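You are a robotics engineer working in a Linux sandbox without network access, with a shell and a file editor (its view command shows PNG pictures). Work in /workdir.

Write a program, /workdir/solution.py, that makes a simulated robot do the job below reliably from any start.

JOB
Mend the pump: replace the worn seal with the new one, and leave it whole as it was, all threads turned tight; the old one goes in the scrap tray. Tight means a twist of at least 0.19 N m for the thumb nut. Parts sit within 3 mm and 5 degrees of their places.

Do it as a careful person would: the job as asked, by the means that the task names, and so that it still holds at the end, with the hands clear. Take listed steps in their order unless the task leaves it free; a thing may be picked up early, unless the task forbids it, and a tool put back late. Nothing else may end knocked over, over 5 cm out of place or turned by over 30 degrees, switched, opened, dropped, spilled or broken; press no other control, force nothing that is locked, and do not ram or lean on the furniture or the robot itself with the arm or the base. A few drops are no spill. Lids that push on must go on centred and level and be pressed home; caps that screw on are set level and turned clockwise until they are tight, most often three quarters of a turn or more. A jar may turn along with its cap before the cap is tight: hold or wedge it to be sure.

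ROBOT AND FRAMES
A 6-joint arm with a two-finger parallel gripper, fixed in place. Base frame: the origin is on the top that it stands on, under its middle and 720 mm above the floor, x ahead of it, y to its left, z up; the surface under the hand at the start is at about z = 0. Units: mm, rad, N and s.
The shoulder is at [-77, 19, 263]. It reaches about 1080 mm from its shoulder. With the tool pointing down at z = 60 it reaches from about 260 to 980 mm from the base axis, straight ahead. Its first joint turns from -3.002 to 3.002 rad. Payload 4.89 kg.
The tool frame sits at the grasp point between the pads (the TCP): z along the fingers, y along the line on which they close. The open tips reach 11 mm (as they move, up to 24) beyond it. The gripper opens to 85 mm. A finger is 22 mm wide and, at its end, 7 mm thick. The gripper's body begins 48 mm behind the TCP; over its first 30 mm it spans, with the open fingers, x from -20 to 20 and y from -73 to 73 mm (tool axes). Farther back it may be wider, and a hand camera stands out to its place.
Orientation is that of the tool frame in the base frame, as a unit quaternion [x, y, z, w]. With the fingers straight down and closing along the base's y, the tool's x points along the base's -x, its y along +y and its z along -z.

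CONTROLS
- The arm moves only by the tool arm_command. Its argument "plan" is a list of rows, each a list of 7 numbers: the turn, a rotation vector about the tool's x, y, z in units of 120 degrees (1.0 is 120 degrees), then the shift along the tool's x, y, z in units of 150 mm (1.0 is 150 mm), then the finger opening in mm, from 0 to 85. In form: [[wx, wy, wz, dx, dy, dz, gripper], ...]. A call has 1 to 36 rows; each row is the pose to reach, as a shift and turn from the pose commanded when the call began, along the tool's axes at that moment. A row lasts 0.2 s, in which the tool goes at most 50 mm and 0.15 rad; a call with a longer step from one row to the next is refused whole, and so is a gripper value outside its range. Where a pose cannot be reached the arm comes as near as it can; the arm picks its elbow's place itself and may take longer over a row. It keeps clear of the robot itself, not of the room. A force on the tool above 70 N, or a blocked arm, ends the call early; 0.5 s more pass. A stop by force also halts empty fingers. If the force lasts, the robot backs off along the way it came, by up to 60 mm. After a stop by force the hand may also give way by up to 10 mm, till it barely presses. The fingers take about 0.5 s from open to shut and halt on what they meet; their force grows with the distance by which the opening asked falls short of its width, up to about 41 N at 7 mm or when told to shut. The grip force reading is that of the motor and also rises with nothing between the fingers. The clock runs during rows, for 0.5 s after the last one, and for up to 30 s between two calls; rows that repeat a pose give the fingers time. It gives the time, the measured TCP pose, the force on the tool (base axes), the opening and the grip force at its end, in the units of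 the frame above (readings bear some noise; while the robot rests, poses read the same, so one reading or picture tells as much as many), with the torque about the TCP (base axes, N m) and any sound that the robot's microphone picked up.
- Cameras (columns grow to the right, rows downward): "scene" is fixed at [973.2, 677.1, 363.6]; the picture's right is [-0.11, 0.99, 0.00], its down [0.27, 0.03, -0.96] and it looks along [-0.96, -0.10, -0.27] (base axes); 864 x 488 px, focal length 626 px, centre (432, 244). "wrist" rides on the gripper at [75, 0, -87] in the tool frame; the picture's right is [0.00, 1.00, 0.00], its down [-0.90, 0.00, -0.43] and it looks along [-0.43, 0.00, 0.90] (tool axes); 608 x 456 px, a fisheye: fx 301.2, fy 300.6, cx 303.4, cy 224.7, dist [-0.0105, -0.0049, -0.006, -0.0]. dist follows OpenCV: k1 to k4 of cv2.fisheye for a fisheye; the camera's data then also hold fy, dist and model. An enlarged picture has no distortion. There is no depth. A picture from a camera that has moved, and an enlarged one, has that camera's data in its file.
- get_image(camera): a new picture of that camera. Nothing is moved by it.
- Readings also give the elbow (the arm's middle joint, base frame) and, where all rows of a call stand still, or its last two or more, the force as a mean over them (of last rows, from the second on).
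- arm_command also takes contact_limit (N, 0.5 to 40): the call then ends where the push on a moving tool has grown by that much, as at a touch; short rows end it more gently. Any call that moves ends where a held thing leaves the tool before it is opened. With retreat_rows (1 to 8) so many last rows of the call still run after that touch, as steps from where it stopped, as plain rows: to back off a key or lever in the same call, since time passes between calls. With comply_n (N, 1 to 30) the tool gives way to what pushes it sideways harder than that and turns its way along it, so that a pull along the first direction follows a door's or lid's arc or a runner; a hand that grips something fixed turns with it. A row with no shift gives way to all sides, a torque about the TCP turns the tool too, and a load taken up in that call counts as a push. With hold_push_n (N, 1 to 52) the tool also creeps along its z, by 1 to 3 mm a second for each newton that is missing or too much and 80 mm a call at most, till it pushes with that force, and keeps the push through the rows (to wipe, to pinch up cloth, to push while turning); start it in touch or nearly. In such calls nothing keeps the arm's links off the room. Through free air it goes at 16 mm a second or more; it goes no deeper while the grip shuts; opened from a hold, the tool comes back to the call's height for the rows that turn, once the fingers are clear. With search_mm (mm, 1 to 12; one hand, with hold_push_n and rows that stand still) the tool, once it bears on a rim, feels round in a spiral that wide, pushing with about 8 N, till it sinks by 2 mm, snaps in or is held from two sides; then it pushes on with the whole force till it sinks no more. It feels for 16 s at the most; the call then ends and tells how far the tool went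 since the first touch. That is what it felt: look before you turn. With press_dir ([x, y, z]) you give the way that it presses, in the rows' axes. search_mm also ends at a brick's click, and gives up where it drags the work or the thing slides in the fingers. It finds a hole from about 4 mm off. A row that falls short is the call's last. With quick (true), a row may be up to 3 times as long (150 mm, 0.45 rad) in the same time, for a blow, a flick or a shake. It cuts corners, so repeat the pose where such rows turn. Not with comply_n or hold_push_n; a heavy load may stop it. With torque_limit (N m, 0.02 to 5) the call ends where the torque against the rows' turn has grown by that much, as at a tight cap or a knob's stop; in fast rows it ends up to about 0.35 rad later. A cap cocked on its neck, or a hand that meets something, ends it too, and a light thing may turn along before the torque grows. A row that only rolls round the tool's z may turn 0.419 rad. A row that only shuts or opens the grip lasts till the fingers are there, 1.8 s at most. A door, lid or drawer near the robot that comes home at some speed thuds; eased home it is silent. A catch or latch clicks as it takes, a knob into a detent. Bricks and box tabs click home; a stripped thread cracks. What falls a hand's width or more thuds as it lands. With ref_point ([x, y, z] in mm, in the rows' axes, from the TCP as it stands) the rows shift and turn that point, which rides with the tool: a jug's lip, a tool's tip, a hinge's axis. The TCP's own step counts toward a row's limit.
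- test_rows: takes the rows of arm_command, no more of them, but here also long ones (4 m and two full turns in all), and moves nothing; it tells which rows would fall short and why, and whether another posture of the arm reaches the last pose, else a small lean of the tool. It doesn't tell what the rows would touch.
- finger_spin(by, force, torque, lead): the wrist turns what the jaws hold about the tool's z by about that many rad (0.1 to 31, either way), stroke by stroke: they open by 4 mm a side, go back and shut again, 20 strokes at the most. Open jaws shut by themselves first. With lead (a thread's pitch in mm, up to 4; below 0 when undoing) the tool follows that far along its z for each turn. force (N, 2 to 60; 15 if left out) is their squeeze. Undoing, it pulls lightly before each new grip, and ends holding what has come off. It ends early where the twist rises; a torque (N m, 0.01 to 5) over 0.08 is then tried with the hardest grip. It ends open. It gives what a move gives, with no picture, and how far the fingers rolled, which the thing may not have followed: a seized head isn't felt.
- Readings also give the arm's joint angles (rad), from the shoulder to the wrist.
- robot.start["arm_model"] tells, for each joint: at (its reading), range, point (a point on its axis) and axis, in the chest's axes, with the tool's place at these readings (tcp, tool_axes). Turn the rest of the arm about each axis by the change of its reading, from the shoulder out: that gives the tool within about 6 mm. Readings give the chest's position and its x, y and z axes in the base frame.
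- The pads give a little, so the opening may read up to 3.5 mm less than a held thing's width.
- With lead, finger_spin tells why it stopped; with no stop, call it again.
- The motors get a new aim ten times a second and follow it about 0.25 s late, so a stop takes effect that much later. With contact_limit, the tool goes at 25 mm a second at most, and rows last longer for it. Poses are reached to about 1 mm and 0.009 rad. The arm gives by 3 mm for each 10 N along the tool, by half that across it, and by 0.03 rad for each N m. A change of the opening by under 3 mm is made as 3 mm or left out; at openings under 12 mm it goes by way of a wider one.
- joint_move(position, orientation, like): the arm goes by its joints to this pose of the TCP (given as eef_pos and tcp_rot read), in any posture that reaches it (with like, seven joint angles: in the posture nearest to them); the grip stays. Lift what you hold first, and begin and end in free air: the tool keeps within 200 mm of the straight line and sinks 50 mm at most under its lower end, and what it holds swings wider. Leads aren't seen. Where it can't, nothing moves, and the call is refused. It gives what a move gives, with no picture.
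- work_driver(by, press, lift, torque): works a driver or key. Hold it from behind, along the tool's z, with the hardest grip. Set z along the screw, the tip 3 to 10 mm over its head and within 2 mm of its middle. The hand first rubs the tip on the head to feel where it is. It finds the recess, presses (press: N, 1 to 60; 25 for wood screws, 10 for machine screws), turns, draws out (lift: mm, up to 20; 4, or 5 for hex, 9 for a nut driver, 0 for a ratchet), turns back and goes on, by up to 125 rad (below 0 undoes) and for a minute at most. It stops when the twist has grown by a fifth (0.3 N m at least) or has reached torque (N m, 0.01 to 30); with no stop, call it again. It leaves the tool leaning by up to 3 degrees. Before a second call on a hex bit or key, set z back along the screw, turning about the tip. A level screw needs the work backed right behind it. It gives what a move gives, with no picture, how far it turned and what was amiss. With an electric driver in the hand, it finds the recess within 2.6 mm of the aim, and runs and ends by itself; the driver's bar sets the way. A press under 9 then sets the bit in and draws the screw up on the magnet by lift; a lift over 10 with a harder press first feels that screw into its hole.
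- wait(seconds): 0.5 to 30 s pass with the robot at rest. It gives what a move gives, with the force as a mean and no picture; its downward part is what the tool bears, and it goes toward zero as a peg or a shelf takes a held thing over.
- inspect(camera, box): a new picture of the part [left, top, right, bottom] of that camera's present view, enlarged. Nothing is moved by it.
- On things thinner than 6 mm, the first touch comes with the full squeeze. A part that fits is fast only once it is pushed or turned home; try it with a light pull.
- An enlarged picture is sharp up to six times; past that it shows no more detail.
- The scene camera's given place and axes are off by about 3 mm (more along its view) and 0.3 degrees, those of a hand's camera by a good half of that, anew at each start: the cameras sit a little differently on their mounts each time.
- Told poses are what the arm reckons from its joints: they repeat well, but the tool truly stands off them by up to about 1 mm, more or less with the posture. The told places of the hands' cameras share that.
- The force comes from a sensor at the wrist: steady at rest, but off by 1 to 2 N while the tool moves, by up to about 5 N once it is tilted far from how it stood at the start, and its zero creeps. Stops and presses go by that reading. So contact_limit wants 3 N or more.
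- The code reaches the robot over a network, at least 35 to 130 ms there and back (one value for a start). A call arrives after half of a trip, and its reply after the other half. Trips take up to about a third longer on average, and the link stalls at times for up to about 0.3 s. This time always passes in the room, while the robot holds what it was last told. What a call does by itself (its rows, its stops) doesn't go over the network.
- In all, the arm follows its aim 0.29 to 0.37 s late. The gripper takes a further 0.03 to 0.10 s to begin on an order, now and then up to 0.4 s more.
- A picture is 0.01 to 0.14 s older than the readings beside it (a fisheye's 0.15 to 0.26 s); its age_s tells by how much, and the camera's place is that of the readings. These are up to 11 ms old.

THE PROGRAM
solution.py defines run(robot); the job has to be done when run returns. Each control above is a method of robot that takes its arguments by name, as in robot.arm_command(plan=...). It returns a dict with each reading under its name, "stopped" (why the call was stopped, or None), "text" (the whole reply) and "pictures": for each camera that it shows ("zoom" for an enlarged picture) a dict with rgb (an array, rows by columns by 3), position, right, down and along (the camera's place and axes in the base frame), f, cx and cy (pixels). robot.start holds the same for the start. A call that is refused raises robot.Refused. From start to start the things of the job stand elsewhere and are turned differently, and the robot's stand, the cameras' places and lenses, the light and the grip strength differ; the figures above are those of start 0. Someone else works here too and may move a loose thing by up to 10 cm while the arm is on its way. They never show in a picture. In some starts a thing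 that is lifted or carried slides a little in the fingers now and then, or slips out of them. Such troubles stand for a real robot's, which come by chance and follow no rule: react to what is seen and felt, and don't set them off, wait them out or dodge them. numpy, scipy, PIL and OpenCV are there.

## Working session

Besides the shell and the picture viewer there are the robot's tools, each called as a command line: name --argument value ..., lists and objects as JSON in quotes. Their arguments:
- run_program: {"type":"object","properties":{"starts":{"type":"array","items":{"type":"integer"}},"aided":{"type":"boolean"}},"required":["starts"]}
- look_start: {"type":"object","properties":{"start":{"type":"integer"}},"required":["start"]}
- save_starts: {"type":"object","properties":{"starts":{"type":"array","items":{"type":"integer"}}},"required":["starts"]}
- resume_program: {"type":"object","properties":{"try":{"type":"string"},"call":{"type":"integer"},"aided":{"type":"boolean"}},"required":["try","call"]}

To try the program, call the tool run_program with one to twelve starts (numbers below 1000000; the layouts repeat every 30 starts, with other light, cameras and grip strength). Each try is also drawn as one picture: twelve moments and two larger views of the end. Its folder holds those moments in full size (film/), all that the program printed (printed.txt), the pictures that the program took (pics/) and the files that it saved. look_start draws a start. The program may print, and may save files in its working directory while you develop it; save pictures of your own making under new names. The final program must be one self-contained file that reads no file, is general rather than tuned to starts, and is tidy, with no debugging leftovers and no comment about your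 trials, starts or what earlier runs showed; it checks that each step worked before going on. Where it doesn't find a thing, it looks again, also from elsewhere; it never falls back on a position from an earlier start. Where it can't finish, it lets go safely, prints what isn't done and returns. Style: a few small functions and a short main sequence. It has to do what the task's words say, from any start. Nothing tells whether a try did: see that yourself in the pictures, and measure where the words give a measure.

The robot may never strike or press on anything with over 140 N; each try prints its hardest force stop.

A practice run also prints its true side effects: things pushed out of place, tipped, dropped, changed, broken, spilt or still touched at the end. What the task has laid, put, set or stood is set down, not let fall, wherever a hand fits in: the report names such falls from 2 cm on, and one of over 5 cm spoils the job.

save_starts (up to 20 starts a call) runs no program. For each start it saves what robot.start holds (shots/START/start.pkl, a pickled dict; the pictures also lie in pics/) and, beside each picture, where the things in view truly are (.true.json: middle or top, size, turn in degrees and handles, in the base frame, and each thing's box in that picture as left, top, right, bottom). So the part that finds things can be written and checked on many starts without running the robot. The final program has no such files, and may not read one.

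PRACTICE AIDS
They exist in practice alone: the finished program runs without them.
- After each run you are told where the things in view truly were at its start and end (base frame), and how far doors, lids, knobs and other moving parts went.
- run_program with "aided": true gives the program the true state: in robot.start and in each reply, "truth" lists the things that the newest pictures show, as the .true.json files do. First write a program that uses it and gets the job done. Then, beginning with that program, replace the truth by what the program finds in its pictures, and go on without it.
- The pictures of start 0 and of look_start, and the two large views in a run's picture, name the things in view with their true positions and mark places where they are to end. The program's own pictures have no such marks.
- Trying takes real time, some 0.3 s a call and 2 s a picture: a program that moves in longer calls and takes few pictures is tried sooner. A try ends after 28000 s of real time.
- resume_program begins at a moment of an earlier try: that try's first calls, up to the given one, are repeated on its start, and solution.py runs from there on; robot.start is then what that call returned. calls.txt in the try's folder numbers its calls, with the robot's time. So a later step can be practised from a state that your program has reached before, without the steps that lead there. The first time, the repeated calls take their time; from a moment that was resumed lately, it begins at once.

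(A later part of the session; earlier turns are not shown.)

run_program --starts '[142,143,144,145,146,147,148,149,150,151,152,153]'

```text
start 142: the program ran to its end; ended at 780 s after 435 calls; force stops 0; side effects: none; picture: runs/041_start142/film.png
truly, at the start (base frame, mm): new seal middle [323.0, 767.0, 6.0], turned 58.0 degrees; pump head middle [269.0, 651.0, 62.0], turned 45.0 degrees; thumb nut middle [249.0, 631.0, 82.0], turned 45.0 degrees; thumb nut middle [289.0, 670.0, 82.0], turned 45.0 degrees; scrap top [438.0, 792.0, 4.0], turned 42.0 degrees; seal rest middle [156.0, 481.0, 7.0], turned 49.0 degrees
truly, at the end (base frame, mm): pump head middle [269.0, 651.0, 62.0], turned 45.0 degrees; thumb nut middle [249.0, 631.0, 82.0], turned -23.0 degrees; thumb nut middle [289.0, 670.0, 82.0], turned -10.0 degrees; worn seal middle [441.0, 792.0, 10.0], turned 90.0 degrees; scrap top [438.0, 792.0, 4.0], turned 42.0 degrees; leaflet middle [77.0, 820.0, 133.0], turned 42.0 degrees; seal rest middle [156.0, 481.0, 7.0], turned 49.0 degrees; scrap tray middle [438.0, 792.0, 11.0], turned 42.0 degrees
Trying again: the fingers met something beside the pump head.
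The pump is mended.

start 143: the program ran to its end; ended at 702 s after 411 calls; force stops 0; side effects: none; picture: runs/041_start143/film.png
truly, at the start (base frame, mm): new seal middle [497.0, 662.0, 6.0], turned 102.0 degrees; pump head middle [339.0, 721.0, 62.0], turned 45.0 degrees; thumb nut middle [320.0, 701.0, 82.0], turned 45.0 degrees; thumb nut middle [359.0, 741.0, 82.0], turned 45.0 degrees; scrap top [509.0, 863.0, 4.0], turned 42.0 degrees; seal rest middle [226.0, 552.0, 7.0], turned 49.0 degrees
truly, at the end (base frame, mm): pump head middle [339.0, 722.0, 62.0], turned 45.0 degrees; thumb nut middle [320.0, 701.0, 82.0], turned 41.0 degrees; thumb nut middle [359.0, 741.0, 82.0], turned -23.0 degrees; worn seal middle [510.0, 865.0, 10.0], turned -62.0 degrees; scrap top [509.0, 863.0, 4.0], turned 42.0 degrees; leaflet middle [199.0, 939.0, 133.0], turned 48.0 degrees; seal rest middle [226.0, 552.0, 7.0], turned 49.0 degrees; scrap tray middle [509.0, 863.0, 11.0], turned 42.0 degrees
The pump is mended.

start 144: the program ran to its end; ended at 729 s after 422 calls; force stops 0; side effects: none; picture: runs/041_start144/film.png
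truly, at the start (base frame, mm): new seal middle [438.0, 585.0, 6.0], turned 175.0 degrees; pump head middle [233.0, 615.0, 62.0], turned 45.0 degrees; thumb nut middle [214.0, 595.0, 82.0], turned 45.0 degrees; thumb nut middle [253.0, 635.0, 82.0], turned 45.0 degrees; scrap top [403.0, 757.0, 4.0], turned 42.0 degrees; bleed screw middle [-108.0, 330.0, 23.0], turned 45.0 degrees; red cartridge middle [-173.0, 307.0, 46.0], turned 45.0 degrees; yellow cartridge middle [-140.0, 274.0, 46.0], turned 45.0 degrees; vacuum gauge middle [-52.0, 274.0, 27.0], turned 45.0 degrees; green cartridge middle [-107.0, 242.0, 46.0], turned 45.0 degrees; blue cartridge middle [-75.0, 209.0, 46.0], turned 45.0 degrees; yellow stopcock middle [-209.0, 266.0, 23.0], turned 45.0 degrees; fittings holder middle [-124.0, 258.0, 8.0], turned 45.0 degrees; seal rest middle [120.0, 445.0, 7.0], turned 49.0 degrees; blue stopcock middle [-177.0, 234.0, 23.0], turned 45.0 degrees; red stopcock middle [-144.0, 201.0, 23.0], turned 45.0 degrees
truly, at the end (base frame, mm): pump head middle [234.0, 615.0, 62.0], turned 45.0 degrees; thumb nut middle [214.0, 595.0, 82.0], turned -31.0 degrees; thumb nut middle [253.0, 635.0, 82.0], turned -26.0 degrees; worn seal middle [405.0, 756.0, 10.0], turned 110.0 degrees; scrap top [403.0, 757.0, 4.0], turned 42.0 degrees; leaflet middle [86.0, 778.0, 133.0], turned 64.0 degrees; seal rest middle [120.0, 445.0, 7.0], turned 49.0 degrees; scrap tray middle [403.0, 757.0, 11.0], turned 42.0 degrees
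The pump is mended.

start 145: the program ran to its end; ended at 819 s after 455 calls; force stops 0; side effects: none; picture: runs/041_start145/film.png
truly, at the start (base frame, mm): new seal middle [214.0, 543.0, 6.0], turned -123.0 degrees; pump head middle [233.0, 686.0, 62.0], turned 45.0 degrees; thumb nut middle [214.0, 666.0, 82.0], turned 45.0 degrees; thumb nut middle [253.0, 706.0, 82.0], turned 45.0 degrees; scrap top [403.0, 827.0, 4.0], turned 42.0 degrees; red cartridge middle [-173.0, 378.0, 46.0], turned 45.0 degrees; yellow cartridge middle [-140.0, 345.0, 46.0], turned 45.0 degrees; bleed screw middle [-108.0, 401.0, 23.0], turned 45.0 degrees; yellow stopcock middle [-209.0, 337.0, 23.0], turned 45.0 degrees; green cartridge middle [-107.0, 313.0, 46.0], turned 45.0 degrees; blue stopcock middle [-177.0, 304.0, 23.0], turned 45.0 degrees; vacuum gauge middle [-52.0, 344.0, 27.0], turned 45.0 degrees; fittings holder middle [-124.0, 329.0, 8.0], turned 45.0 degrees; blue cartridge middle [-75.0, 280.0, 46.0], turned 45.0 degrees
truly, at the end (base frame, mm): pump head middle [233.0, 686.0, 62.0], turned 45.0 degrees; thumb nut middle [214.0, 666.0, 82.0], turned -30.0 degrees; thumb nut middle [253.0, 706.0, 82.0], turned 50.0 degrees; worn seal middle [405.0, 826.0, 10.0], turned 0.0 degrees; scrap top [403.0, 827.0, 4.0], turned 42.0 degrees; leaflet middle [98.0, 918.0, 133.0], turned 46.0 degrees; seal rest middle [120.0, 516.0, 7.0], turned 49.0 degrees; scrap tray middle [403.0, 827.0, 11.0], turned 42.0 degrees
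Trying again: the thumb nut is not in the fingers.
Trying again: the thumb nut is not in the fingers.
The pump is mended.

start 146: the program ran to its end; ended at 794 s after 461 calls; force stops 0; side effects: none; picture: runs/041_start146/film.png
truly, at the start (base frame, mm): new seal middle [284.0, 652.0, 6.0], turned 3.0 degrees; pump head middle [163.0, 615.0, 62.0], turned 45.0 degrees; thumb nut middle [143.0, 595.0, 82.0], turned 45.0 degrees; thumb nut middle [182.0, 635.0, 82.0], turned 45.0 degrees; scrap top [332.0, 757.0, 4.0], turned 42.0 degrees; bleed screw middle [-179.0, 330.0, 23.0], turned 45.0 degrees; red cartridge middle [-243.0, 307.0, 46.0], turned 45.0 degrees; yellow cartridge middle [-211.0, 274.0, 46.0], turned 45.0 degrees; vacuum gauge middle [-122.0, 274.0, 27.0], turned 45.0 degrees; green cartridge middle [-178.0, 242.0, 46.0], turned 45.0 degrees; seal rest middle [50.0, 445.0, 7.0], turned 49.0 degrees; blue cartridge middle [-146.0, 209.0, 46.0], turned 45.0 degrees; fittings holder middle [-194.0, 258.0, 8.0], turned 45.0 degrees; yellow stopcock middle [-280.0, 266.0, 23.0], turned 45.0 degrees; blue stopcock middle [-248.0, 234.0, 23.0], turned 45.0 degrees; red stopcock middle [-215.0, 201.0, 23.0], turned 45.0 degrees
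truly, at the end (base frame, mm): pump head middle [163.0, 615.0, 62.0], turned 45.0 degrees; thumb nut middle [143.0, 595.0, 82.0], turned -1.0 degrees; thumb nut middle [182.0, 635.0, 82.0], turned 44.0 degrees; worn seal middle [334.0, 757.0, 10.0], turned 0.0 degrees; scrap top [332.0, 757.0, 4.0], turned 42.0 degrees; leaflet middle [19.0, 800.0, 133.0], turned 42.0 degrees; seal rest middle [50.0, 445.0, 7.0], turned 49.0 degrees; scrap tray middle [332.0, 757.0, 11.0], turned 42.0 degrees
Trying again: the thumb nut is not in the fingers.
Trying again: the thumb nut sits askew in the fingers.
Trying again: the thumb nut sits askew in the fingers.
The pump is mended.

start 147: the program ran to its end; ended at 546 s after 306 calls; force stops 0; side effects: pp nut0 on the floor; picture: runs/041_start147/film.png
truly, at the start (base frame, mm): new seal middle [228.0, -566.0, 6.0], turned 151.0 degrees; pump head middle [320.0, -550.0, 62.0], turned -90.0 degrees; thumb nut middle [320.0, -522.0, 82.0], turned -90.0 degrees; thumb nut middle [320.0, -578.0, 82.0], turned -90.0 degrees; scrap top [300.0, -770.0, 4.0], turned -93.0 degrees; seal rest middle [280.0, -350.0, 7.0], turned -86.0 degrees; vacuum gauge middle [280.0, -107.0, 27.0], turned -90.0 degrees; bleed screw middle [360.0, -107.0, 23.0], turned -90.0 degrees; green cartridge middle [297.0, -45.0, 46.0], turned -90.0 degrees; yellow cartridge middle [343.0, -45.0, 46.0], turned -90.0 degrees; blue cartridge middle [251.0, -45.0, 46.0], turned -90.0 degrees; red cartridge middle [389.0, -45.0, 46.0], turned -90.0 degrees; fittings holder middle [320.0, -45.0, 8.0], turned -90.0 degrees
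truly, at the end (base frame, mm): new seal middle [320.0, -550.0, 56.0], turned 75.0 degrees; pump head middle [192.0, -511.0, 12.0], turned -91.0 degrees; thumb nut middle [178.0, -606.0, 8.0], turned -73.0 degrees; worn seal middle [298.0, -770.0, 10.0], turned -135.0 degrees; scrap top [300.0, -770.0, 4.0], turned -93.0 degrees; seal rest middle [280.0, -350.0, 7.0], turned -86.0 degrees; scrap tray middle [300.0, -770.0, 11.0], turned -93.0 degrees; leaflet middle [585.0, -649.0, 133.0], turned -90.0 degrees; vacuum gauge middle [280.0, -107.0, 27.0], turned -90.0 degrees; bleed screw middle [360.0, -107.0, 23.0], turned -90.0 degrees
Trying again: the thumb nut is not in the fingers.
Trying again: the pump head is not in the fingers.
Trying again: the pump head sits askew in the fingers.
Trying again: the pump head sits askew in the fingers.
Trying again: a place is out of reach.
Trying again: a place is out of reach.
Trying again: a place is out of reach.
Trying again: a place is out of reach.
Trying again: a place is out of reach.
Trying again: a place is out of reach.
Trying again: a place is out of reach.
Trying again: a place is out of reach.
Trying again: a place is out of reach.
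Trying again: a place is out of reach.
Trying again: a place is out of reach.
Trying again: a place is out of reach.
Trying again: a place is out of reach.
Trying again: a place is out of reach.
Trying again: a place is out of reach.
Trying again: a place is out of reach.
Trying again: a place is out of reach.
Stopped: the pump head could not be brought to its place.  Not done: head on, nuts on and tight.

start 148: the program ran to its end; ended at 749 s after 423 calls; force stops 0; side effects: none; picture: runs/041_start148/film.png
truly, at the start (base frame, mm): new seal middle [486.0, 637.0, 6.0], turned 80.0 degrees; pump head middle [339.0, 721.0, 62.0], turned 45.0 degrees; thumb nut middle [320.0, 701.0, 82.0], turned 45.0 degrees; thumb nut middle [359.0, 741.0, 82.0], turned 45.0 degrees; scrap top [509.0, 863.0, 4.0], turned 42.0 degrees; seal rest middle [226.0, 552.0, 7.0], turned 49.0 degrees; leaflet middle [166.0, 818.0, 133.0], turned 34.0 degrees; vacuum gauge middle [54.0, 380.0, 27.0], turned 45.0 degrees; bleed screw middle [-2.0, 436.0, 23.0], turned 45.0 degrees; blue cartridge middle [31.0, 315.0, 46.0], turned 45.0 degrees; green cartridge middle [-1.0, 348.0, 46.0], turned 45.0 degrees; yellow cartridge middle [-34.0, 380.0, 46.0], turned 45.0 degrees; red cartridge middle [-66.0, 413.0, 46.0], turned 45.0 degrees
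truly, at the end (base frame, mm): pump head middle [339.0, 722.0, 62.0], turned 45.0 degrees; thumb nut middle [320.0, 701.0, 82.0], turned -19.0 degrees; thumb nut middle [359.0, 741.0, 82.0], turned -8.0 degrees; worn seal middle [507.0, 866.0, 10.0], turned 30.0 degrees; scrap top [509.0, 863.0, 4.0], turned 42.0 degrees; leaflet middle [166.0, 818.0, 133.0], turned 34.0 degrees; seal rest middle [226.0, 552.0, 7.0], turned 49.0 degrees; scrap tray middle [509.0, 863.0, 11.0], turned 42.0 degrees
The pump is mended.

start 149: the program ran to its end; ended at 812 s after 451 calls; force stops 0; side effects: none; picture: runs/041_start149/film.png
truly, at the start (base frame, mm): new seal middle [59.0, 581.0, 6.0], turned 6.0 degrees; pump head middle [233.0, 686.0, 62.0], turned 45.0 degrees; thumb nut middle [214.0, 666.0, 82.0], turned 45.0 degrees; thumb nut middle [253.0, 706.0, 82.0], turned 45.0 degrees; scrap top [403.0, 827.0, 4.0], turned 42.0 degrees; seal rest middle [120.0, 516.0, 7.0], turned 49.0 degrees; vacuum gauge middle [-52.0, 344.0, 27.0], turned 45.0 degrees
truly, at the end (base frame, mm): pump head middle [233.0, 686.0, 62.0], turned 46.0 degrees; thumb nut middle [214.0, 666.0, 82.0], turned 107.0 degrees; thumb nut middle [253.0, 706.0, 82.0], turned -32.0 degrees; worn seal middle [405.0, 828.0, 10.0], turned 90.0 degrees; scrap top [403.0, 827.0, 4.0], turned 42.0 degrees; leaflet middle [79.0, 896.0, 133.0], turned 41.0 degrees; seal rest middle [120.0, 516.0, 7.0], turned 49.0 degrees; scrap tray middle [403.0, 827.0, 11.0], turned 42.0 degrees
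Trying again: the pump head is not in the fingers.
The pump is mended.

start 150: the program ran to its end; ended at 743 s after 420 calls; force stops 0; side effects: none; picture: runs/041_start150/film.png
truly, at the start (base frame, mm): new seal middle [203.0, 595.0, 16.0], turned 133.0 degrees; pump head middle [163.0, 615.0, 62.0], turned 45.0 degrees; thumb nut middle [143.0, 595.0, 82.0], turned 45.0 degrees; thumb nut middle [182.0, 635.0, 82.0], turned 45.0 degrees; scrap top [332.0, 757.0, 4.0], turned 42.0 degrees; seal rest middle [50.0, 445.0, 7.0], turned 49.0 degrees; scrap tray middle [332.0, 757.0, 11.0], turned 42.0 degrees
truly, at the end (base frame, mm): pump head middle [162.0, 615.0, 62.0], turned 45.0 degrees; thumb nut middle [143.0, 595.0, 82.0], turned 43.0 degrees; thumb nut middle [182.0, 635.0, 82.0], turned 54.0 degrees; worn seal middle [336.0, 753.0, 10.0], turned 131.0 degrees; scrap top [332.0, 757.0, 4.0], turned 42.0 degrees; leaflet middle [-13.0, 782.0, 133.0], turned 49.0 degrees; seal rest middle [50.0, 445.0, 7.0], turned 49.0 degrees; scrap tray middle [332.0, 757.0, 11.0], turned 42.0 degrees
The pump is mended.

start 151: the program ran to its end; ended at 813 s after 456 calls; force stops 0; side effects: none; picture: runs/041_start151/film.png
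truly, at the start (base frame, mm): new seal middle [126.0, 683.0, 6.0], turned -21.0 degrees; pump head middle [233.0, 686.0, 62.0], turned 45.0 degrees; thumb nut middle [214.0, 666.0, 82.0], turned 45.0 degrees; thumb nut middle [253.0, 706.0, 82.0], turned 45.0 degrees; scrap top [403.0, 827.0, 4.0], turned 42.0 degrees
truly, at the end (base frame, mm): pump head middle [233.0, 686.0, 62.0], turned 45.0 degrees; thumb nut middle [214.0, 666.0, 82.0], turned -28.0 degrees; thumb nut middle [253.0, 706.0, 82.0], turned -36.0 degrees; worn seal middle [406.0, 827.0, 10.0], turned 0.0 degrees; scrap top [403.0, 827.0, 4.0], turned 42.0 degrees; leaflet middle [68.0, 862.0, 133.0], turned 57.0 degrees; seal rest middle [120.0, 516.0, 7.0], turned 49.0 degrees; scrap tray middle [403.0, 827.0, 11.0], turned 42.0 degrees
Trying again: the thumb nut is not in the fingers.
Trying again: the thumb nut sits askew in the fingers.
Trying again: the thumb nut sits askew in the fingers.
The pump is mended.

start 152: the program ran to its end; ended at 753 s after 424 calls; force stops 0; side effects: none; picture: runs/041_start152/film.png
truly, at the start (base frame, mm): new seal middle [120.0, 595.0, 14.0], turned 104.0 degrees; pump head middle [233.0, 686.0, 62.0], turned 45.0 degrees; thumb nut middle [214.0, 666.0, 82.0], turned 45.0 degrees; thumb nut middle [253.0, 706.0, 82.0], turned 45.0 degrees; scrap top [403.0, 827.0, 4.0], turned 42.0 degrees
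truly, at the end (base frame, mm): pump head middle [233.0, 686.0, 62.0], turned 45.0 degrees; thumb nut middle [214.0, 666.0, 82.0], turned 63.0 degrees; thumb nut middle [253.0, 706.0, 82.0], turned -17.0 degrees; worn seal middle [403.0, 827.0, 10.0], turned 90.0 degrees; scrap top [403.0, 827.0, 4.0], turned 42.0 degrees; leaflet middle [105.0, 820.0, 133.0], turned 45.0 degrees; seal rest middle [90.0, 576.0, 7.0], turned 73.0 degrees; scrap tray middle [403.0, 827.0, 11.0], turned 42.0 degrees
The pump is mended.

start 153: the program ran to its end; ended at 714 s after 419 calls; force stops 0; side effects: none; picture: runs/041_start153/film.png
truly, at the start (base frame, mm): new seal middle [128.0, 553.0, 6.0], turned -134.0 degrees; pump head middle [233.0, 615.0, 62.0], turned 45.0 degrees; thumb nut middle [214.0, 595.0, 82.0], turned 45.0 degrees; thumb nut middle [253.0, 635.0, 82.0], turned 45.0 degrees; scrap top [403.0, 757.0, 4.0], turned 42.0 degrees; seal rest middle [120.0, 445.0, 7.0], turned 49.0 degrees; leaflet middle [98.0, 781.0, 133.0], turned 51.0 degrees; vacuum gauge middle [-52.0, 274.0, 27.0], turned 45.0 degrees; bleed screw middle [-108.0, 330.0, 23.0], turned 45.0 degrees; green cartridge middle [-107.0, 242.0, 46.0], turned 45.0 degrees
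truly, at the end (base frame, mm): pump head middle [233.0, 615.0, 62.0], turned 45.0 degrees; thumb nut middle [214.0, 595.0, 82.0], turned -11.0 degrees; thumb nut middle [253.0, 635.0, 82.0], turned 64.0 degrees; worn seal middle [403.0, 758.0, 10.0], turned 91.0 degrees; scrap top [403.0, 757.0, 4.0], turned 42.0 degrees; leaflet middle [98.0, 781.0, 133.0], turned 51.0 degrees; seal rest middle [120.0, 445.0, 7.0], turned 49.0 degrees; scrap tray middle [403.0, 757.0, 11.0], turned 42.0 degrees
The pump is mended.
```

```bash
cd /workdir && cat tr.sh; ./tr.sh 041_start147 0 400 | cut -c1-230 | head -150
```

```text
#!/bin/bash
# tr.sh run_start from_time [to_time]
awk -v a=${2:-0} -v b=${3:-99999} '$1>=a && $1<=b' runs/$1/trace.txt | grep -v -e blobs -e "${NOFIT:-fit_model}" | sed 's/| ft_torque[^|]*//; s/| grip_force[^|]*//; s/; the commanded pose.*//; s/the force on the tool changed by as much as was asked/touch/; s/gripper_width/w/' | cut -c1-190
4.2 c2 find_pump  -> <[ 318.2 -551.8    0. ] y-90.0 t0.0> 
20.0 c9 two views <[ 319.7 -550.7   -0. ] y-90.0 t0.0> 0.81
20.0 c9 calibrate -> <[ 319.7 -550.7   -0. ] y-90.0 t0.0> mount [ 75.6   1.5 -88.4]
28.1 c13 find  thumb nut [ 319.7 -522.7   81.5] -> <[ 319.9 -523.    80.7] y0.5 t0.7> 
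111.7 c51 unscrew  [ 319.7 -522.7   -0. ] 81.50 -> None 
115.5 c53 look_in_hand -> None lean 0.6 w 24.8
125.5 c56    ! eef_pos: [168.0, -538.5, 27.5] | ft_force: [0.7, -0.6, 0.4] | w: 24.8 | stopped in row 16: touch
128.3 c58 set_down  [ 167.7 -538.8    0. ] -> None 
136.8 c62 find  thumb nut [ 168.2 -538.8    7.5] -> <[ 168.6 -538.6    7.3] y0.1 t0.4> 
136.8 c62 bring  thumb nut [ 319.7 -522.7   81.5]   -> [ 168.6 -538.6    7.3] 
146.4 c66 find  thumb nut [ 319.8 -578.7   81.5] -> <[ 319.6 -578.5   79.9] y0.1 t0.7> 
229.9 c104 unscrew  [ 319.8 -578.7    0. ] 81.50 -> None 
233.6 c106 look_in_hand -> None lean 0.6 w 24.8
237.8 c107    ! eef_pos: [175.9, -607.0, 125.5] | ft_force: [0.4, -0.2, 0.1] | w: 0.0 | heard: thud | stopped in row 12: the held thing left the tool
239.0 c108 set_down RAISED the thumb nut is not in the fingers
247.6 c112 find  thumb nut [ 176.1 -606.9    7.5] -> <[ 178.1 -606.4    6.1] y-0.4 t0.4> 
247.6 c112 bring  thumb nut [ 319.8 -578.7   81.5]   -> [ 178.1 -606.4    6.1] 
258.7 c116 find  pump head [ 319.7 -550.7   62. ] -> <[ 319.7 -551.8   64.4] y-90.1 t0.9> 
258.7 c116 choose_grasp  pump head <[ 319.7 -551.8   64.4] y-90.1 t0.9> -> <[ 319.7 -551.8   72.4] y179.9 t180.0> 
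272.0 c120 grip_on  pump head <[ 319.7 -551.8   64.4] y-90.1 t0.9> -> None 
275.7 c122 look_in_hand -> None lean -0.2 w 76.0
285.7 c126    ! eef_pos: [189.8, -448.8, 21.9] | ft_force: [0.5, -0.6, -2.9] | w: 76.0 | stopped in row 15: touch
288.5 c128 set_down  [ 189.7 -448.7    0. ] -> None 
298.5 c132 find  pump head [ 190.1 -448.5   12. ] -> <[ 190.2 -448.2   15.2] y-90.0 t1.0> 
298.5 c132 bring  pump head [ 319.7 -550.7   62. ]   -> [ 190.2 -448.2   15.2] 
309.2 c136 find  worn seal [ 319.7 -550.7   55.5] -> <[ 320.2 -550.4   55.6] y-0.7 t0.9> 
312.4 c137 spot_tray   -> [ 301.7 -772.5    4. ] 
312.4 c137 choose_grasp  worn seal <[ 320.2 -550.4   55.7] y-0.7 t0.9> -> <[ 320.2 -550.4   75.7] y-135.0 t180.0> 
321.8 c141 grip_on  worn seal <[ 320.2 -550.4   55.7] y-0.7 t0.9> -> None 
325.5 c143 look_in_hand -> None lean 0.1 w 21.1
331.2 c145 spot_tray   -> [ 298.7 -770.5    4. ] 
338.3 c148    ! eef_pos: [298.8, -770.7, 29.4] | ft_force: [0.4, -0.3, 1.4] | w: 21.1 | stopped in row 16: touch
341.2 c150 set_down  [ 298.7 -770.5    4. ] -> None 
351.0 c155 find  worn seal [ 298.2 -770.1    5.5] -> <[ 298.1 -770.2    6.8] y0.2 t0.7> 
354.8 c156 spot_tray   -> [ 301.7 -772.7    4. ] 
354.8 c156 bring  worn seal [ 319.7 -550.7   55.5]   -> [ 298.1 -770.2    6.8] 
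361.4 c160 find  new seal None -> <[ 228.6 -566.4    5.6] y0.4 t0.3> 
361.4 c160 choose_grasp  new seal <[ 228.6 -566.4    5.6] y0.4 t0.3> -> <[ 228.6 -566.4   25.6] y165.0 t180.0> 
374.9 c164 grip_on  new seal <[ 228.6 -566.4    5.6] y0.4 t0.3> -> None 
378.0 c166 look_in_hand -> None lean 0.4 w 21.1
384.8 c169 look_in_hand -> None lean 0.3 w 21.1
391.7 c172    ! eef_pos: [319.8, -550.6, 75.8] | ft_force: [0.1, -0.7, 1.6] | w: 21.1 | stopped in row 14: touch
391.7 c172 seat  [ 319.7 -550.7   55.5] -4.71 66.00 -> None err [ 0.2 -0.1 -0.4]
```

View /workdir/runs/041_start147/film.png

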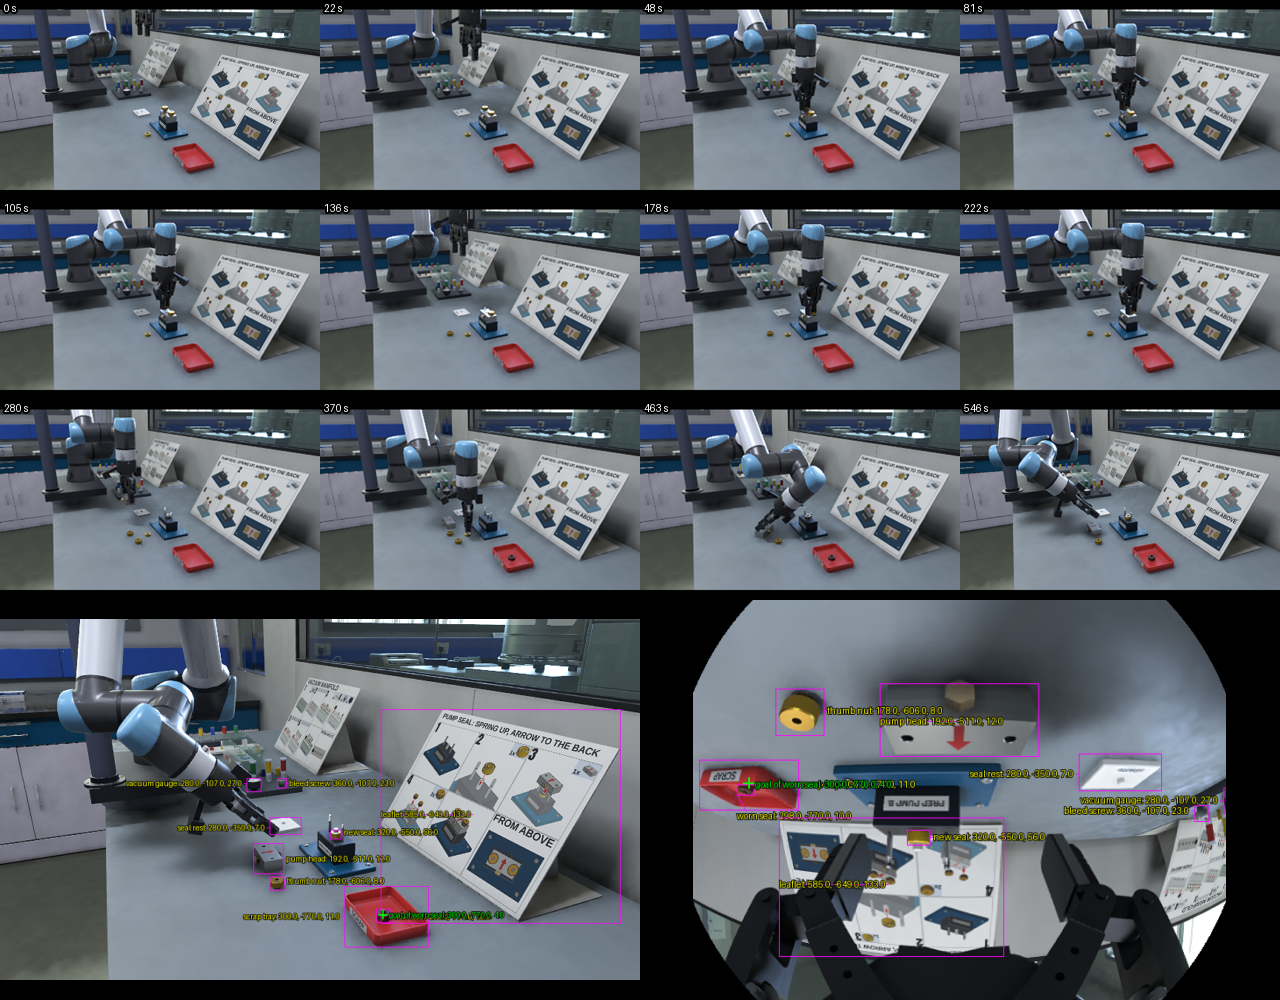

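```bash
cd /workdir && awk '$1>=391 && $1<=500' runs/041_start147/trace.txt | grep -v fit_model | cut -c1-420 | head -70; sed -n 205,222p runs/041_start147/calls.txt | cut -c1-250
```

```text
391.7 c172    ! eef_pos: [319.8, -550.6, 75.8] | ft_force: [0.1, -0.7, 1.6] | ft_torque: [0.06, -0.01, -0.02] | gripper_width: 21.1 | grip_force: 41.9 | stopped in row 14: the force on the tool changed by as much as was asked; the commanded pose now lies on the row's line, as far along as the tool got
391.7 c172 seat  [ 319.7 -550.7   55.5] -4.71 66.00 -> None err [ 0.2 -0.1 -0.4]
404.2 c178 find  new seal [ 319.4 -550.5   55.5] -> <[ 319.5 -551.2   57.8] y-0.1 t0.1> 
404.2 c178 bring  new seal None   -> [ 319.5 -551.2   57.8] 
415.8 c182 find  pump head [ 190.2 -448.2   15.2] -> <[ 189.7 -448.3   15.6] y-90.0 t0.9> 
415.8 c182 choose_grasp  pump head <[ 189.7 -448.3   15.6] y-90.0 t0.9> -> <[ 189.7 -448.3   23.6] y-180.0 t180.0> 
430.7 c186 grip_on  pump head <[ 189.7 -448.3   15.6] y-90.0 t0.9> -> None 
433.8 c188 look_in_hand -> None lean 0.1 w 76.0
438.6 c190    ! eef_pos: [301.6, -536.9, 124.2] | ft_force: [-0.3, -0.7, 0.1] | ft_torque: [0.08, -0.04, -0.01] | gripper_width: 0.0 | grip_force: 33.7 | heard: thud | stopped in row 8: the held thing left the tool; the commanded pose is now the measured one
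440.2 c191 seat RAISED the pump head is not in the fingers
453.1 c196 find  pump head [ 301.6 -536.5   62. ] -> <[ 152.7 -514.2   14.5] y-136.7 t179.1> 
453.1 c196 choose_grasp  pump head <[ 152.7 -514.2   12.7] y-136.7 t179.1> -> <[ 155.  -516.7   19. ] y133.3 t135.0> 
468.9 c200 grip_on  pump head <[ 152.7 -514.2   12.7] y-136.7 t179.1> -> None 
472.0 c202 look_in_hand -> None lean 135.4 w 76.0
472.0 c202 seat RAISED the pump head sits askew in the fingers
472.0 c202 in place? <[ 147.6 -509.2   16. ] y133.6 t134.6> 23.8 [ -36.7 -167.4   12. ]
483.4 c206    ! eef_pos: [103.3, -671.1, 30.5] | ft_force: [-0.3, 0.0, -3.7] | ft_torque: [-0.05, -0.11, -0.04] | gripper_width: 76.0 | grip_force: 41.5 | stopped in row 8: the force on the tool changed by as much as was asked; the commanded pose now lies on the row's line, as far along as the tool got
486.2 c208 set_down  [ 109.8 -670.8    0. ] -> None 
497.1 c213 find  pump head [ 109.1 -670.2   12. ] -> <[ 110.1 -672.7   30.3] y90.0 t91.1> 
497.1 c213 choose_grasp  pump head <[ 110.1 -672.7   26.2] y90.0 t91.1> -> <[ 113.6 -672.7   29.6] y180.0 t135.0> 
205 373.7 s arm_command
206 374.9 s arm_command
207 376.9 s arm_command
208 378.0 s wait
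209 378.2 s inspect
210 380.7 s arm_command
211 383.7 s arm_command
212 384.8 s wait
213 384.9 s inspect
214 387.0 s arm_command
215 388.2 s arm_command
216 391.7 s arm_command
217 392.9 s arm_command
218 394.3 s arm_command
219 397.7 s arm_command
220 397.8 s get_image
221 399.0 s wait
222 399.1 s inspect
```

```bash
cd /workdir && awk '$1>=497' runs/041_start147/trace.txt | grep -v fit_model | cut -c1-520 | head -30; ls runs/041_start147/film; python3 pic.py 2>/dev/null | head; cat pic.py; cat mont.py
```

```text
497.1 c213 find  pump head [ 109.1 -670.2   12. ] -> <[ 110.1 -672.7   30.3] y90.0 t91.1> 
497.1 c213 choose_grasp  pump head <[ 110.1 -672.7   26.2] y90.0 t91.1> -> <[ 113.6 -672.7   29.6] y180.0 t135.0> 
511.4 c217 grip_on  pump head <[ 110.1 -672.7   26.2] y90.0 t91.1> -> None 
514.2 c219 look_in_hand -> None lean 47.2 w 76.0
514.2 c219 seat RAISED the pump head sits askew in the fingers
514.2 c219 in place? <[ 105.7 -672.3   15.7] y-179.6 t134.2> 21.0 [ 121.4 -210.5   12. ]
519.9 c221    ! eef_pos: [181.2, -523.1, 124.4] | ft_force: [0.0, 0.4, -5.1] | ft_torque: [-0.03, -0.1, -0.03] | gripper_width: 76.0 | grip_force: 41.6 | out of reach, approached as far as the arm can: row 12 (row 12: the arm would meet the robot's body; short by 11.0 mm and 0.105 rad)
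525.4 c223    ! eef_pos: [186.6, -512.7, 18.4] | ft_force: [0.1, -0.1, -4.2] | ft_torque: [-0.02, -0.06, 0.0] | gripper_width: 76.0 | grip_force: 42.6 | stopped in row 14: the force on the tool changed by as much as was asked; the commanded pose now lies on the row's line, as far along as the tool got
528.0 c225    ! eef_pos: [186.3, -513.3, 91.4] | ft_force: [0.4, 0.5, -0.8] | ft_torque: [-0.01, -0.08, -0.03] | gripper_width: 85.2 | grip_force: 0.1 | out of reach, approached as far as the arm can: row 3 (row 3: the arm would meet the robot's body; short by 34.0 mm and 0.0 rad)
528.0 c225 set_down RAISED a place is out of reach
529.0 c226    ! eef_pos: [186.3, -513.3, 91.2] | ft_force: [0.3, 0.1, -0.9] | ft_torque: [0.02, -0.1, 0.01] | gripper_width: 85.2 | grip_force: 0.0 | out of reach, approached as far as the arm can: row 1 (row 1: the arm would meet the robot's body; short by 34.0 mm and 0.0 rad)
529.0 c226 find RAISED a place is out of reach
530.0 c227    ! eef_pos: [186.3, -513.3, 91.2] | ft_force: [0.2, 0.1, -1.0] | ft_torque: [0.02, -0.12, 0.01] | gripper_width: 85.2 | grip_force: 0.1 | out of reach, approached as far as the arm can: row 1 (row 1: the arm would meet the robot's body; short by 34.0 mm and 0.0 rad)
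530.0 c227 find RAISED a place is out of reach
531.0 c228    ! eef_pos: [186.3, -513.3, 91.2] | ft_force: [0.3, 0.3, -0.8] | ft_torque: [0.0, -0.09, -0.02] | gripper_width: 85.2 | grip_force: 0.1 | out of reach, approached as far as the arm can: row 1 (row 1: the arm would meet the robot's body; short by 34.0 mm and 0.0 rad)
531.0 c228 find RAISED a place is out of reach
531.9 c229    ! eef_pos: [186.3, -513.3, 91.2] | ft_force: [0.4, 0.2, -1.0] | ft_torque: [0.03, -0.11, 0.0] | gripper_width: 85.2 | grip_force: 0.0 | out of reach, approached as far as the arm can: row 1 (row 1: the arm would meet the robot's body; short by 34.0 mm and 0.0 rad)
531.9 c229 find RAISED a place is out of reach
532.9 c230    ! eef_pos: [186.3, -513.3, 91.2] | ft_force: [0.3, 0.2, -0.9] | ft_torque: [0.01, -0.1, 0.0] | gripper_width: 85.2 | grip_force: 0.1 | out of reach, approached as far as the arm can: row 1 (row 1: the arm would meet the robot's body; short by 34.0 mm and 0.0 rad)
532.9 c230 find RAISED a place is out of reach
533.9 c231    ! eef_pos: [186.3, -513.3, 91.2] | ft_force: [0.3, 0.3, -0.9] | ft_torque: [0.01, -0.1, -0.02] | gripper_width: 85.2 | grip_force: 0.0 | out of reach, approached as far as the arm can: row 1 (row 1: the arm would meet the robot's body; short by 34.0 mm and 0.0 rad)
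533.9 c231 find RAISED a place is out of reach
534.9 c232    ! eef_pos: [186.3, -513.3, 91.2] | ft_force: [0.3, 0.1, -0.8] | ft_torque: [0.03, -0.1, 0.01] | gripper_width: 85.2 | grip_force: 0.0 | out of reach, approached as far as the arm can: row 1 (row 1: the arm would meet the robot's body; short by 34.0 mm and 0.0 rad)
534.9 c232 find RAISED a place is out of reach
535.9 c233    ! eef_pos: [186.3, -513.3, 91.2] | ft_force: [0.5, 0.3, -1.1] | ft_torque: [0.01, -0.1, -0.01] | gripper_width: 85.2 | grip_force: 0.0 | out of reach, approached as far as the arm can: row 1 (row 1: the arm would meet the robot's body; short by 34.0 mm and 0.0 rad)
535.9 c233 find RAISED a place is out of reach
536.9 c234    ! eef_pos: [186.3, -513.3, 91.2] | ft_force: [0.2, 0.2, -1.0] | ft_torque: [0.02, -0.12, -0.01] | gripper_width: 85.2 | grip_force: 0.0 | out of reach, approached as far as the arm can: row 1 (row 1: the arm would meet the robot's body; short by 34.0 mm and 0.0 rad)
536.9 c234 find RAISED a place is out of reach
537.9 c235    ! eef_pos: [186.3, -513.3, 91.2] | ft_force: [0.4, 0.4, -1.0] | ft_torque: [0.0, -0.09, -0.02] | gripper_width: 85.2 | grip_force: 0.1 | out of reach, approached as far as the arm can: row 1 (row 1: the arm would meet the robot's body; short by 34.0 mm and 0.0 rad)
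537.9 c235 find RAISED a place is out of reach
00_0s.png
01_22s.png
02_48s.png
03_81s.png
04_105s.png
05_136s.png
06_178s.png
07_222s.png
08_280s.png
09_370s.png
10_463s.png
11_546s.png
import glob,sys
def at(run,t):
    calls=[l.split() for l in open(f'runs/{run}/calls.txt') if 'get_image' in l or 'inspect' in l]
    pics=sorted(glob.glob(f'runs/{run}/pics/*.png'),key=lambda f:int(f.split('/')[-1].split('_')[0]))
    return calls,pics
if __name__=='__main__':
    calls,pics=at(sys.argv[1],0); print(len(calls),len(pics),pics[0],pics[-1],file=sys.stderr)
    for t in map(float,sys.argv[2:]):
        k=max(i for i,c in enumerate(calls) if float(c[1])<=t+.2 and c[3]=='inspect'); print(pics[k-len(calls)])
import sys, cv2, numpy as np
out, cols, h = sys.argv[1], int(sys.argv[2]), int(sys.argv[3])
ims=[]
for f in sys.argv[4:]:
    a=cv2.imread(f); a=cv2.resize(a,(int(a.shape[1]*h/a.shape[0]),h),interpolation=cv2.INTER_AREA if h<a.shape[0] else cv2.INTER_CUBIC)
    cv2.putText(a,(f.split('/')[1][4:]+' '+f.split('/')[-1][:-4]),(4,14),0,0.45,(0,255,255),1); ims.append(a)
w=max(a.shape[1] for a in ims)
ims=[np.pad(a,((0,0),(0,w-a.shape[1]),(0,0))) for a in ims]
while len(ims)%cols: ims.append(ims[0]*0)
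cv2.imwrite(out,np.vstack([np.hstack(ims[k:k+cols]) for k in range(0,len(ims),cols)]))
```

```bash
cd /workdir && cat > slips.py <<'E'
import re,glob,numpy as np,sys
num=lambda s: np.array(s.replace(',',' ').split(),float)
n=0
for run in sorted(sum((glob.glob(f'runs/{r}_start*') for r in sys.argv[1:]),[])):
    try: L=open(run+'/trace.txt').read().split('\n')
    except Exception: continue
    n+=1
    m=re.search(r'calibrate -> <\[(.*?)\] y(\S+)',"\n".join(L))
    if not m: continue
    p,y=num(m[1]),np.radians(float(m[2])); R=np.array([[np.cos(y),np.sin(y),0],[-np.sin(y),np.cos(y),0],[0,0,1]])
    for i,l in enumerate(L):
        if 'left the tool' in l or ('not in the fingers' in l and 'left the tool' not in L[i-1] and 'RAISED' not in L[i-1] and 'left the tool' not in L[i-2]):
            e=re.search(r'eef_pos: \[(.*?)\]',l)
            nxt=next((x for x in L[i:] if ' find ' in x or 'find RAISED' in x),'')
            f=re.search(r'find  (\w+ \w+).*-> <\[(.*?)\] y\S+ t(\S+)>',nxt)
            g=next((x for x in L[:i][::-1] if 'grip_on' in x or 'unscrew' in x),'0')
            a=R@(num(e[1])-p) if e else np.full(3,np.nan)
            if f: b=R@(num(f[2])-p); print(run[5:],l.split()[0].rjust(6),f'+{float(l.split()[0])-float(g.split()[0]):4.1f}',f[1].ljust(9),a.round(),'->',b.round(),f'd{np.hypot(*(a-b)[:2]):4.0f} t{f[3]}')
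            else: print(run[5:],l.split()[0],a.round(),nxt[:80])
print(n)
E
python3 slips.py 022 023 026 028 041
```

```text
022_start60  398.4 +46.3 pump head [nan nan nan] -> [ -15. -229.   14.] d nan t1.1
022_start61  587.2 + 4.0 thumb nut [ -27. -188.  125.] -> [ 44. -69.   7.] d 139 t179.6
022_start61  609.4 + 3.9 thumb nut [ 43. -80. 125.] -> [ 46. -69.   6.] d  12 t179.3
022_start61  671.1 + 2.0 thumb nut [ -11. -133.   62.] -> [  14. -113.    9.] d  32 t0.8
022_start61  693.2 + 2.1 thumb nut [  13. -114.   65.] -> [  14. -113.    8.] d   1 t0.7
022_start68  493.0 + 1.8 thumb nut [  -0. -129.   55.] -> [   1. -131.    8.] d   2 t1.2
022_start68  661.6 + 3.9 thumb nut [   0. -196.  113.] -> [ -25. -180.   11.] d  30 t178.8
022_start68  685.1 + 2.0 thumb nut [ -35. -174.   58.] -> [ -21. -169.    7.] d  16 t0.7
022_start68  710.8 + 4.0 thumb nut [ -21. -169.  125.] -> [ -20. -168.    6.] d   1 t0.8
022_start79  354.9 +50.6 new seal  [nan nan nan] -> [-53. 106.   4.] d nan t0.7
022_start81  126.2 +13.1 thumb nut [nan nan nan] -> [   1. -114.    7.] d nan t1.1
022_start83  220.1 + 9.4 thumb nut [  18. -194.   68.] -> [   0. -129.    6.] d  67 t0.6
023_start100  352.6 + 5.5 new seal  [-116.   37.  124.] -> [-106.   25.    3.] d  16 t179.8
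023_start100  389.3 +14.5 new seal  [-83. -95. 125.] -> [ -30. -164.    9.] d  86 t90.3
023_start101  230.7 + 7.2 thumb nut [  -5. -135.  134.] -> [  5. -97.   6.] d  40 t1.4
023_start101  448.1 + 8.1 pump head [-17. -53. 126.] -> [-32. -96.  20.] d  45 t11.2
023_start102  341.7 +47.6 new seal  [nan nan nan] -> [127. -43.   5.] d nan t0.2
023_start105  579.2 +128.1 thumb nut [nan nan nan] -> [  -3. -145.    7.] d nan t1.3
023_start93  109.6 + 2.1 thumb nut [-28.   0. 153.] -> [-28.   0.  86.] d   0 t0.5
023_start95  455.5 +60.5 thumb nut [nan nan nan] -> [ -49. -163.    8.] d nan t0.9
023_start95  479.7 + 2.2 thumb nut [ -49. -163.   65.] -> [ -28. -136.   11.] d  34 t178.8
023_start95  515.1 +12.7 thumb nut [  20. -128.  126.] -> [179. -76.  17.] d 167 t88.4
023_start99  396.7 + 1.8 pump head [ -75. -179.   54.] -> [ -75. -185.   14.] d   6 t0.6
026_start106  117.1 +12.0 thumb nut [nan nan nan] -> [ -21. -130.    8.] d nan t0.5
026_start106  443.3 + 1.8 thumb nut [ -21. -130.   47.] -> [ -19. -140.    7.] d  10 t1.1
026_start106  594.3 + 1.4 thumb nut [  45. -119.   46.] -> [  46. -120.    6.] d   2 t0.7
026_start106  620.3 + 4.7 thumb nut [  45. -120.  100.] -> [  54. -134.   17.] d  17 t90.4
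026_start106  650.8 + 7.5 thumb nut [  23. -142.  125.] -> [ 14. -61.  11.] d  82 t27.7
026_start106  832.3 + 7.0 thumb nut [ 27.  -7. 125.] -> [ 21. -11.  90.] d   7 t90.3
026_start107  451.8 + 1.7 thumb nut [   1. -130.   47.] -> [   3. -128.    6.] d   3 t0.9
026_start110  447.5 +45.0 thumb nut [nan nan nan] -> [  53. -156.    7.] d nan t1.1
026_start119  226.0 + 7.2 thumb nut [ -63. -123.  127.] -> [ -51. -108.    8.] d  20 t0.9
026_start125  443.2 +45.4 thumb nut [nan nan nan] -> [ -50. -162.    7.] d nan t0.3
026_start130  231.3 + 2.4 thumb nut [ 28.   0. 153.] -> [28.  0. 88.] d   1 t1.0
028_start116  420.4 + 4.8 pump head [ -91. -145.   99.] -> [ -87. -149.   14.] d   6 t0.8
028_start132  476.3 + 8.0 thumb nut [-22. -30. 124.] -> [-32. -95.   8.] d  66 t0.7
028_start133  116.1 + 7.5 thumb nut [  -1. -124.  126.] -> [  -5. -105.    8.] d  20 t0.7
028_start136  478.5 + 1.7 thumb nut [  -0. -131.   46.] -> [ -11. -124.    8.] d  13 t0.7
028_start137  118.9 + 7.3 thumb nut [  -5. -107.  131.] -> [ -8. -84.   7.] d  23 t1.0
028_start137  230.3 + 9.3 thumb nut [   0. -150.   77.] -> [-136. -228.   10.] d 157 t178.9
028_start140  109.6 + 2.0 thumb nut [-28.  -0. 151.] -> [-27.  -0.  88.] d   1 t1.2
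028_start140  509.3 + 5.7 thumb nut [   8. -118.  125.] -> [ -57. -135.    7.] d  67 t0.4
028_start141  407.0 +36.9 new seal  [nan nan nan] -> [-105. -188.    4.] d nan t1.0
041_start145  630.2 +141.5 thumb nut [nan nan nan] -> [ 148. -155.    6.] d nan t0.9
041_start145  657.1 + 1.6 thumb nut [ 148. -154.   48.] -> [ 132. -149.    6.] d  16 t1.3
041_start146  114.2 + 9.8 thumb nut [  -1. -130.   52.] -> [ -21. -100.   10.] d  36 t178.3
041_start147  237.8 + 7.9 thumb nut [  56. -144.  126.] -> [  56. -142.    6.] d   2 t0.4
041_start147  438.6 + 7.9 pump head [-14. -18. 124.] -> [ -37. -167.   14.] d 151 t179.1
041_start149  433.8 +55.9 pump head [nan nan nan] -> [ 130. -229.   14.] d nan t1.2
041_start151  230.9 + 7.8 thumb nut [  64. -112.  124.] -> [  55. -144.    8.] d  33 t179.6
60
```

```bash
cd /workdir && cat d9.py setup.py devstart.py
```

```text
P, YAW, MOUNT, SEED, KIND, HEAD_ON, N = SETUP
def run(robot):
    arm, bench = resumed(robot, P, YAW, MOUNT, HEAD_ON)
    rng = np.random.default_rng(SEED); near = None; done = []
    def drop():
        if arm.held.tilt < np.pi - 0.15 or abs(arm.held.p[0]) > 6: raise Astray('askew')
        goal = bench.pump.at([rng.uniform(-50, 50), rng.uniform(-70, 3), HOVER - KIND.grip])
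        arm.hover(aim(arm, goal, bench.front + rng.uniform(-.3, .3)))
        arm.grip(KIND.opening); robot.wait(seconds=1); done.append(1)
        print(_A['clock'], 'DROP', bench.pump.inv().at(goal)[:2], '->', [(bench.pump.inv().at(c).round().tolist(), t) for n, c, t in truth(robot, KIND.name)])
    try:
        for k in range(N):
            n = len(done)
            near = bring(bench, KIND, near, drop, lambda part: len(done) > n)
    except Trouble as e:
        print(_A['clock'], 'TROUBLE', e)
    withdraw(arm, bench)
SETUP = (303.1, 756.7), 45.0, (76.3, -0.4, -88.4), 5, NEW_SEAL, False, 12
import json
class Shim:
    """resumed runs: a start with pose and wrist picture"""
    def __init__(self, robot):
        self.r = robot; w = robot.wait(seconds=0.5); g = robot.get_image(camera='wrist')
        self.start = dict(w, pictures=g['pictures'])
    def __getattr__(self, k): return getattr(self.r, k)
def resumed(robot, p, yaw, mount, head_on):
    arm = Arm(Shim(robot)); arm.mount.p = np.array(mount, float); arm.opening = min(85, arm.width)
    global calibrate, find_pump
    calibrate = lambda a, b: level([*p, 0], np.radians(yaw)); find_pump = lambda a: None
    bench = Bench(arm); bench.head_on = head_on
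    return arm, bench
def truth(robot, name=None):
    seen = robot.get_image(camera='scene')['truth'] + robot.get_image(camera='wrist')['truth']
    return sorted({(t['name'], tuple(t['centre']), t['tilt']) for t in seen if t['name'] in ((name,) if name else ('new seal', 'worn seal', 'thumb nut', 'pump head'))})
```

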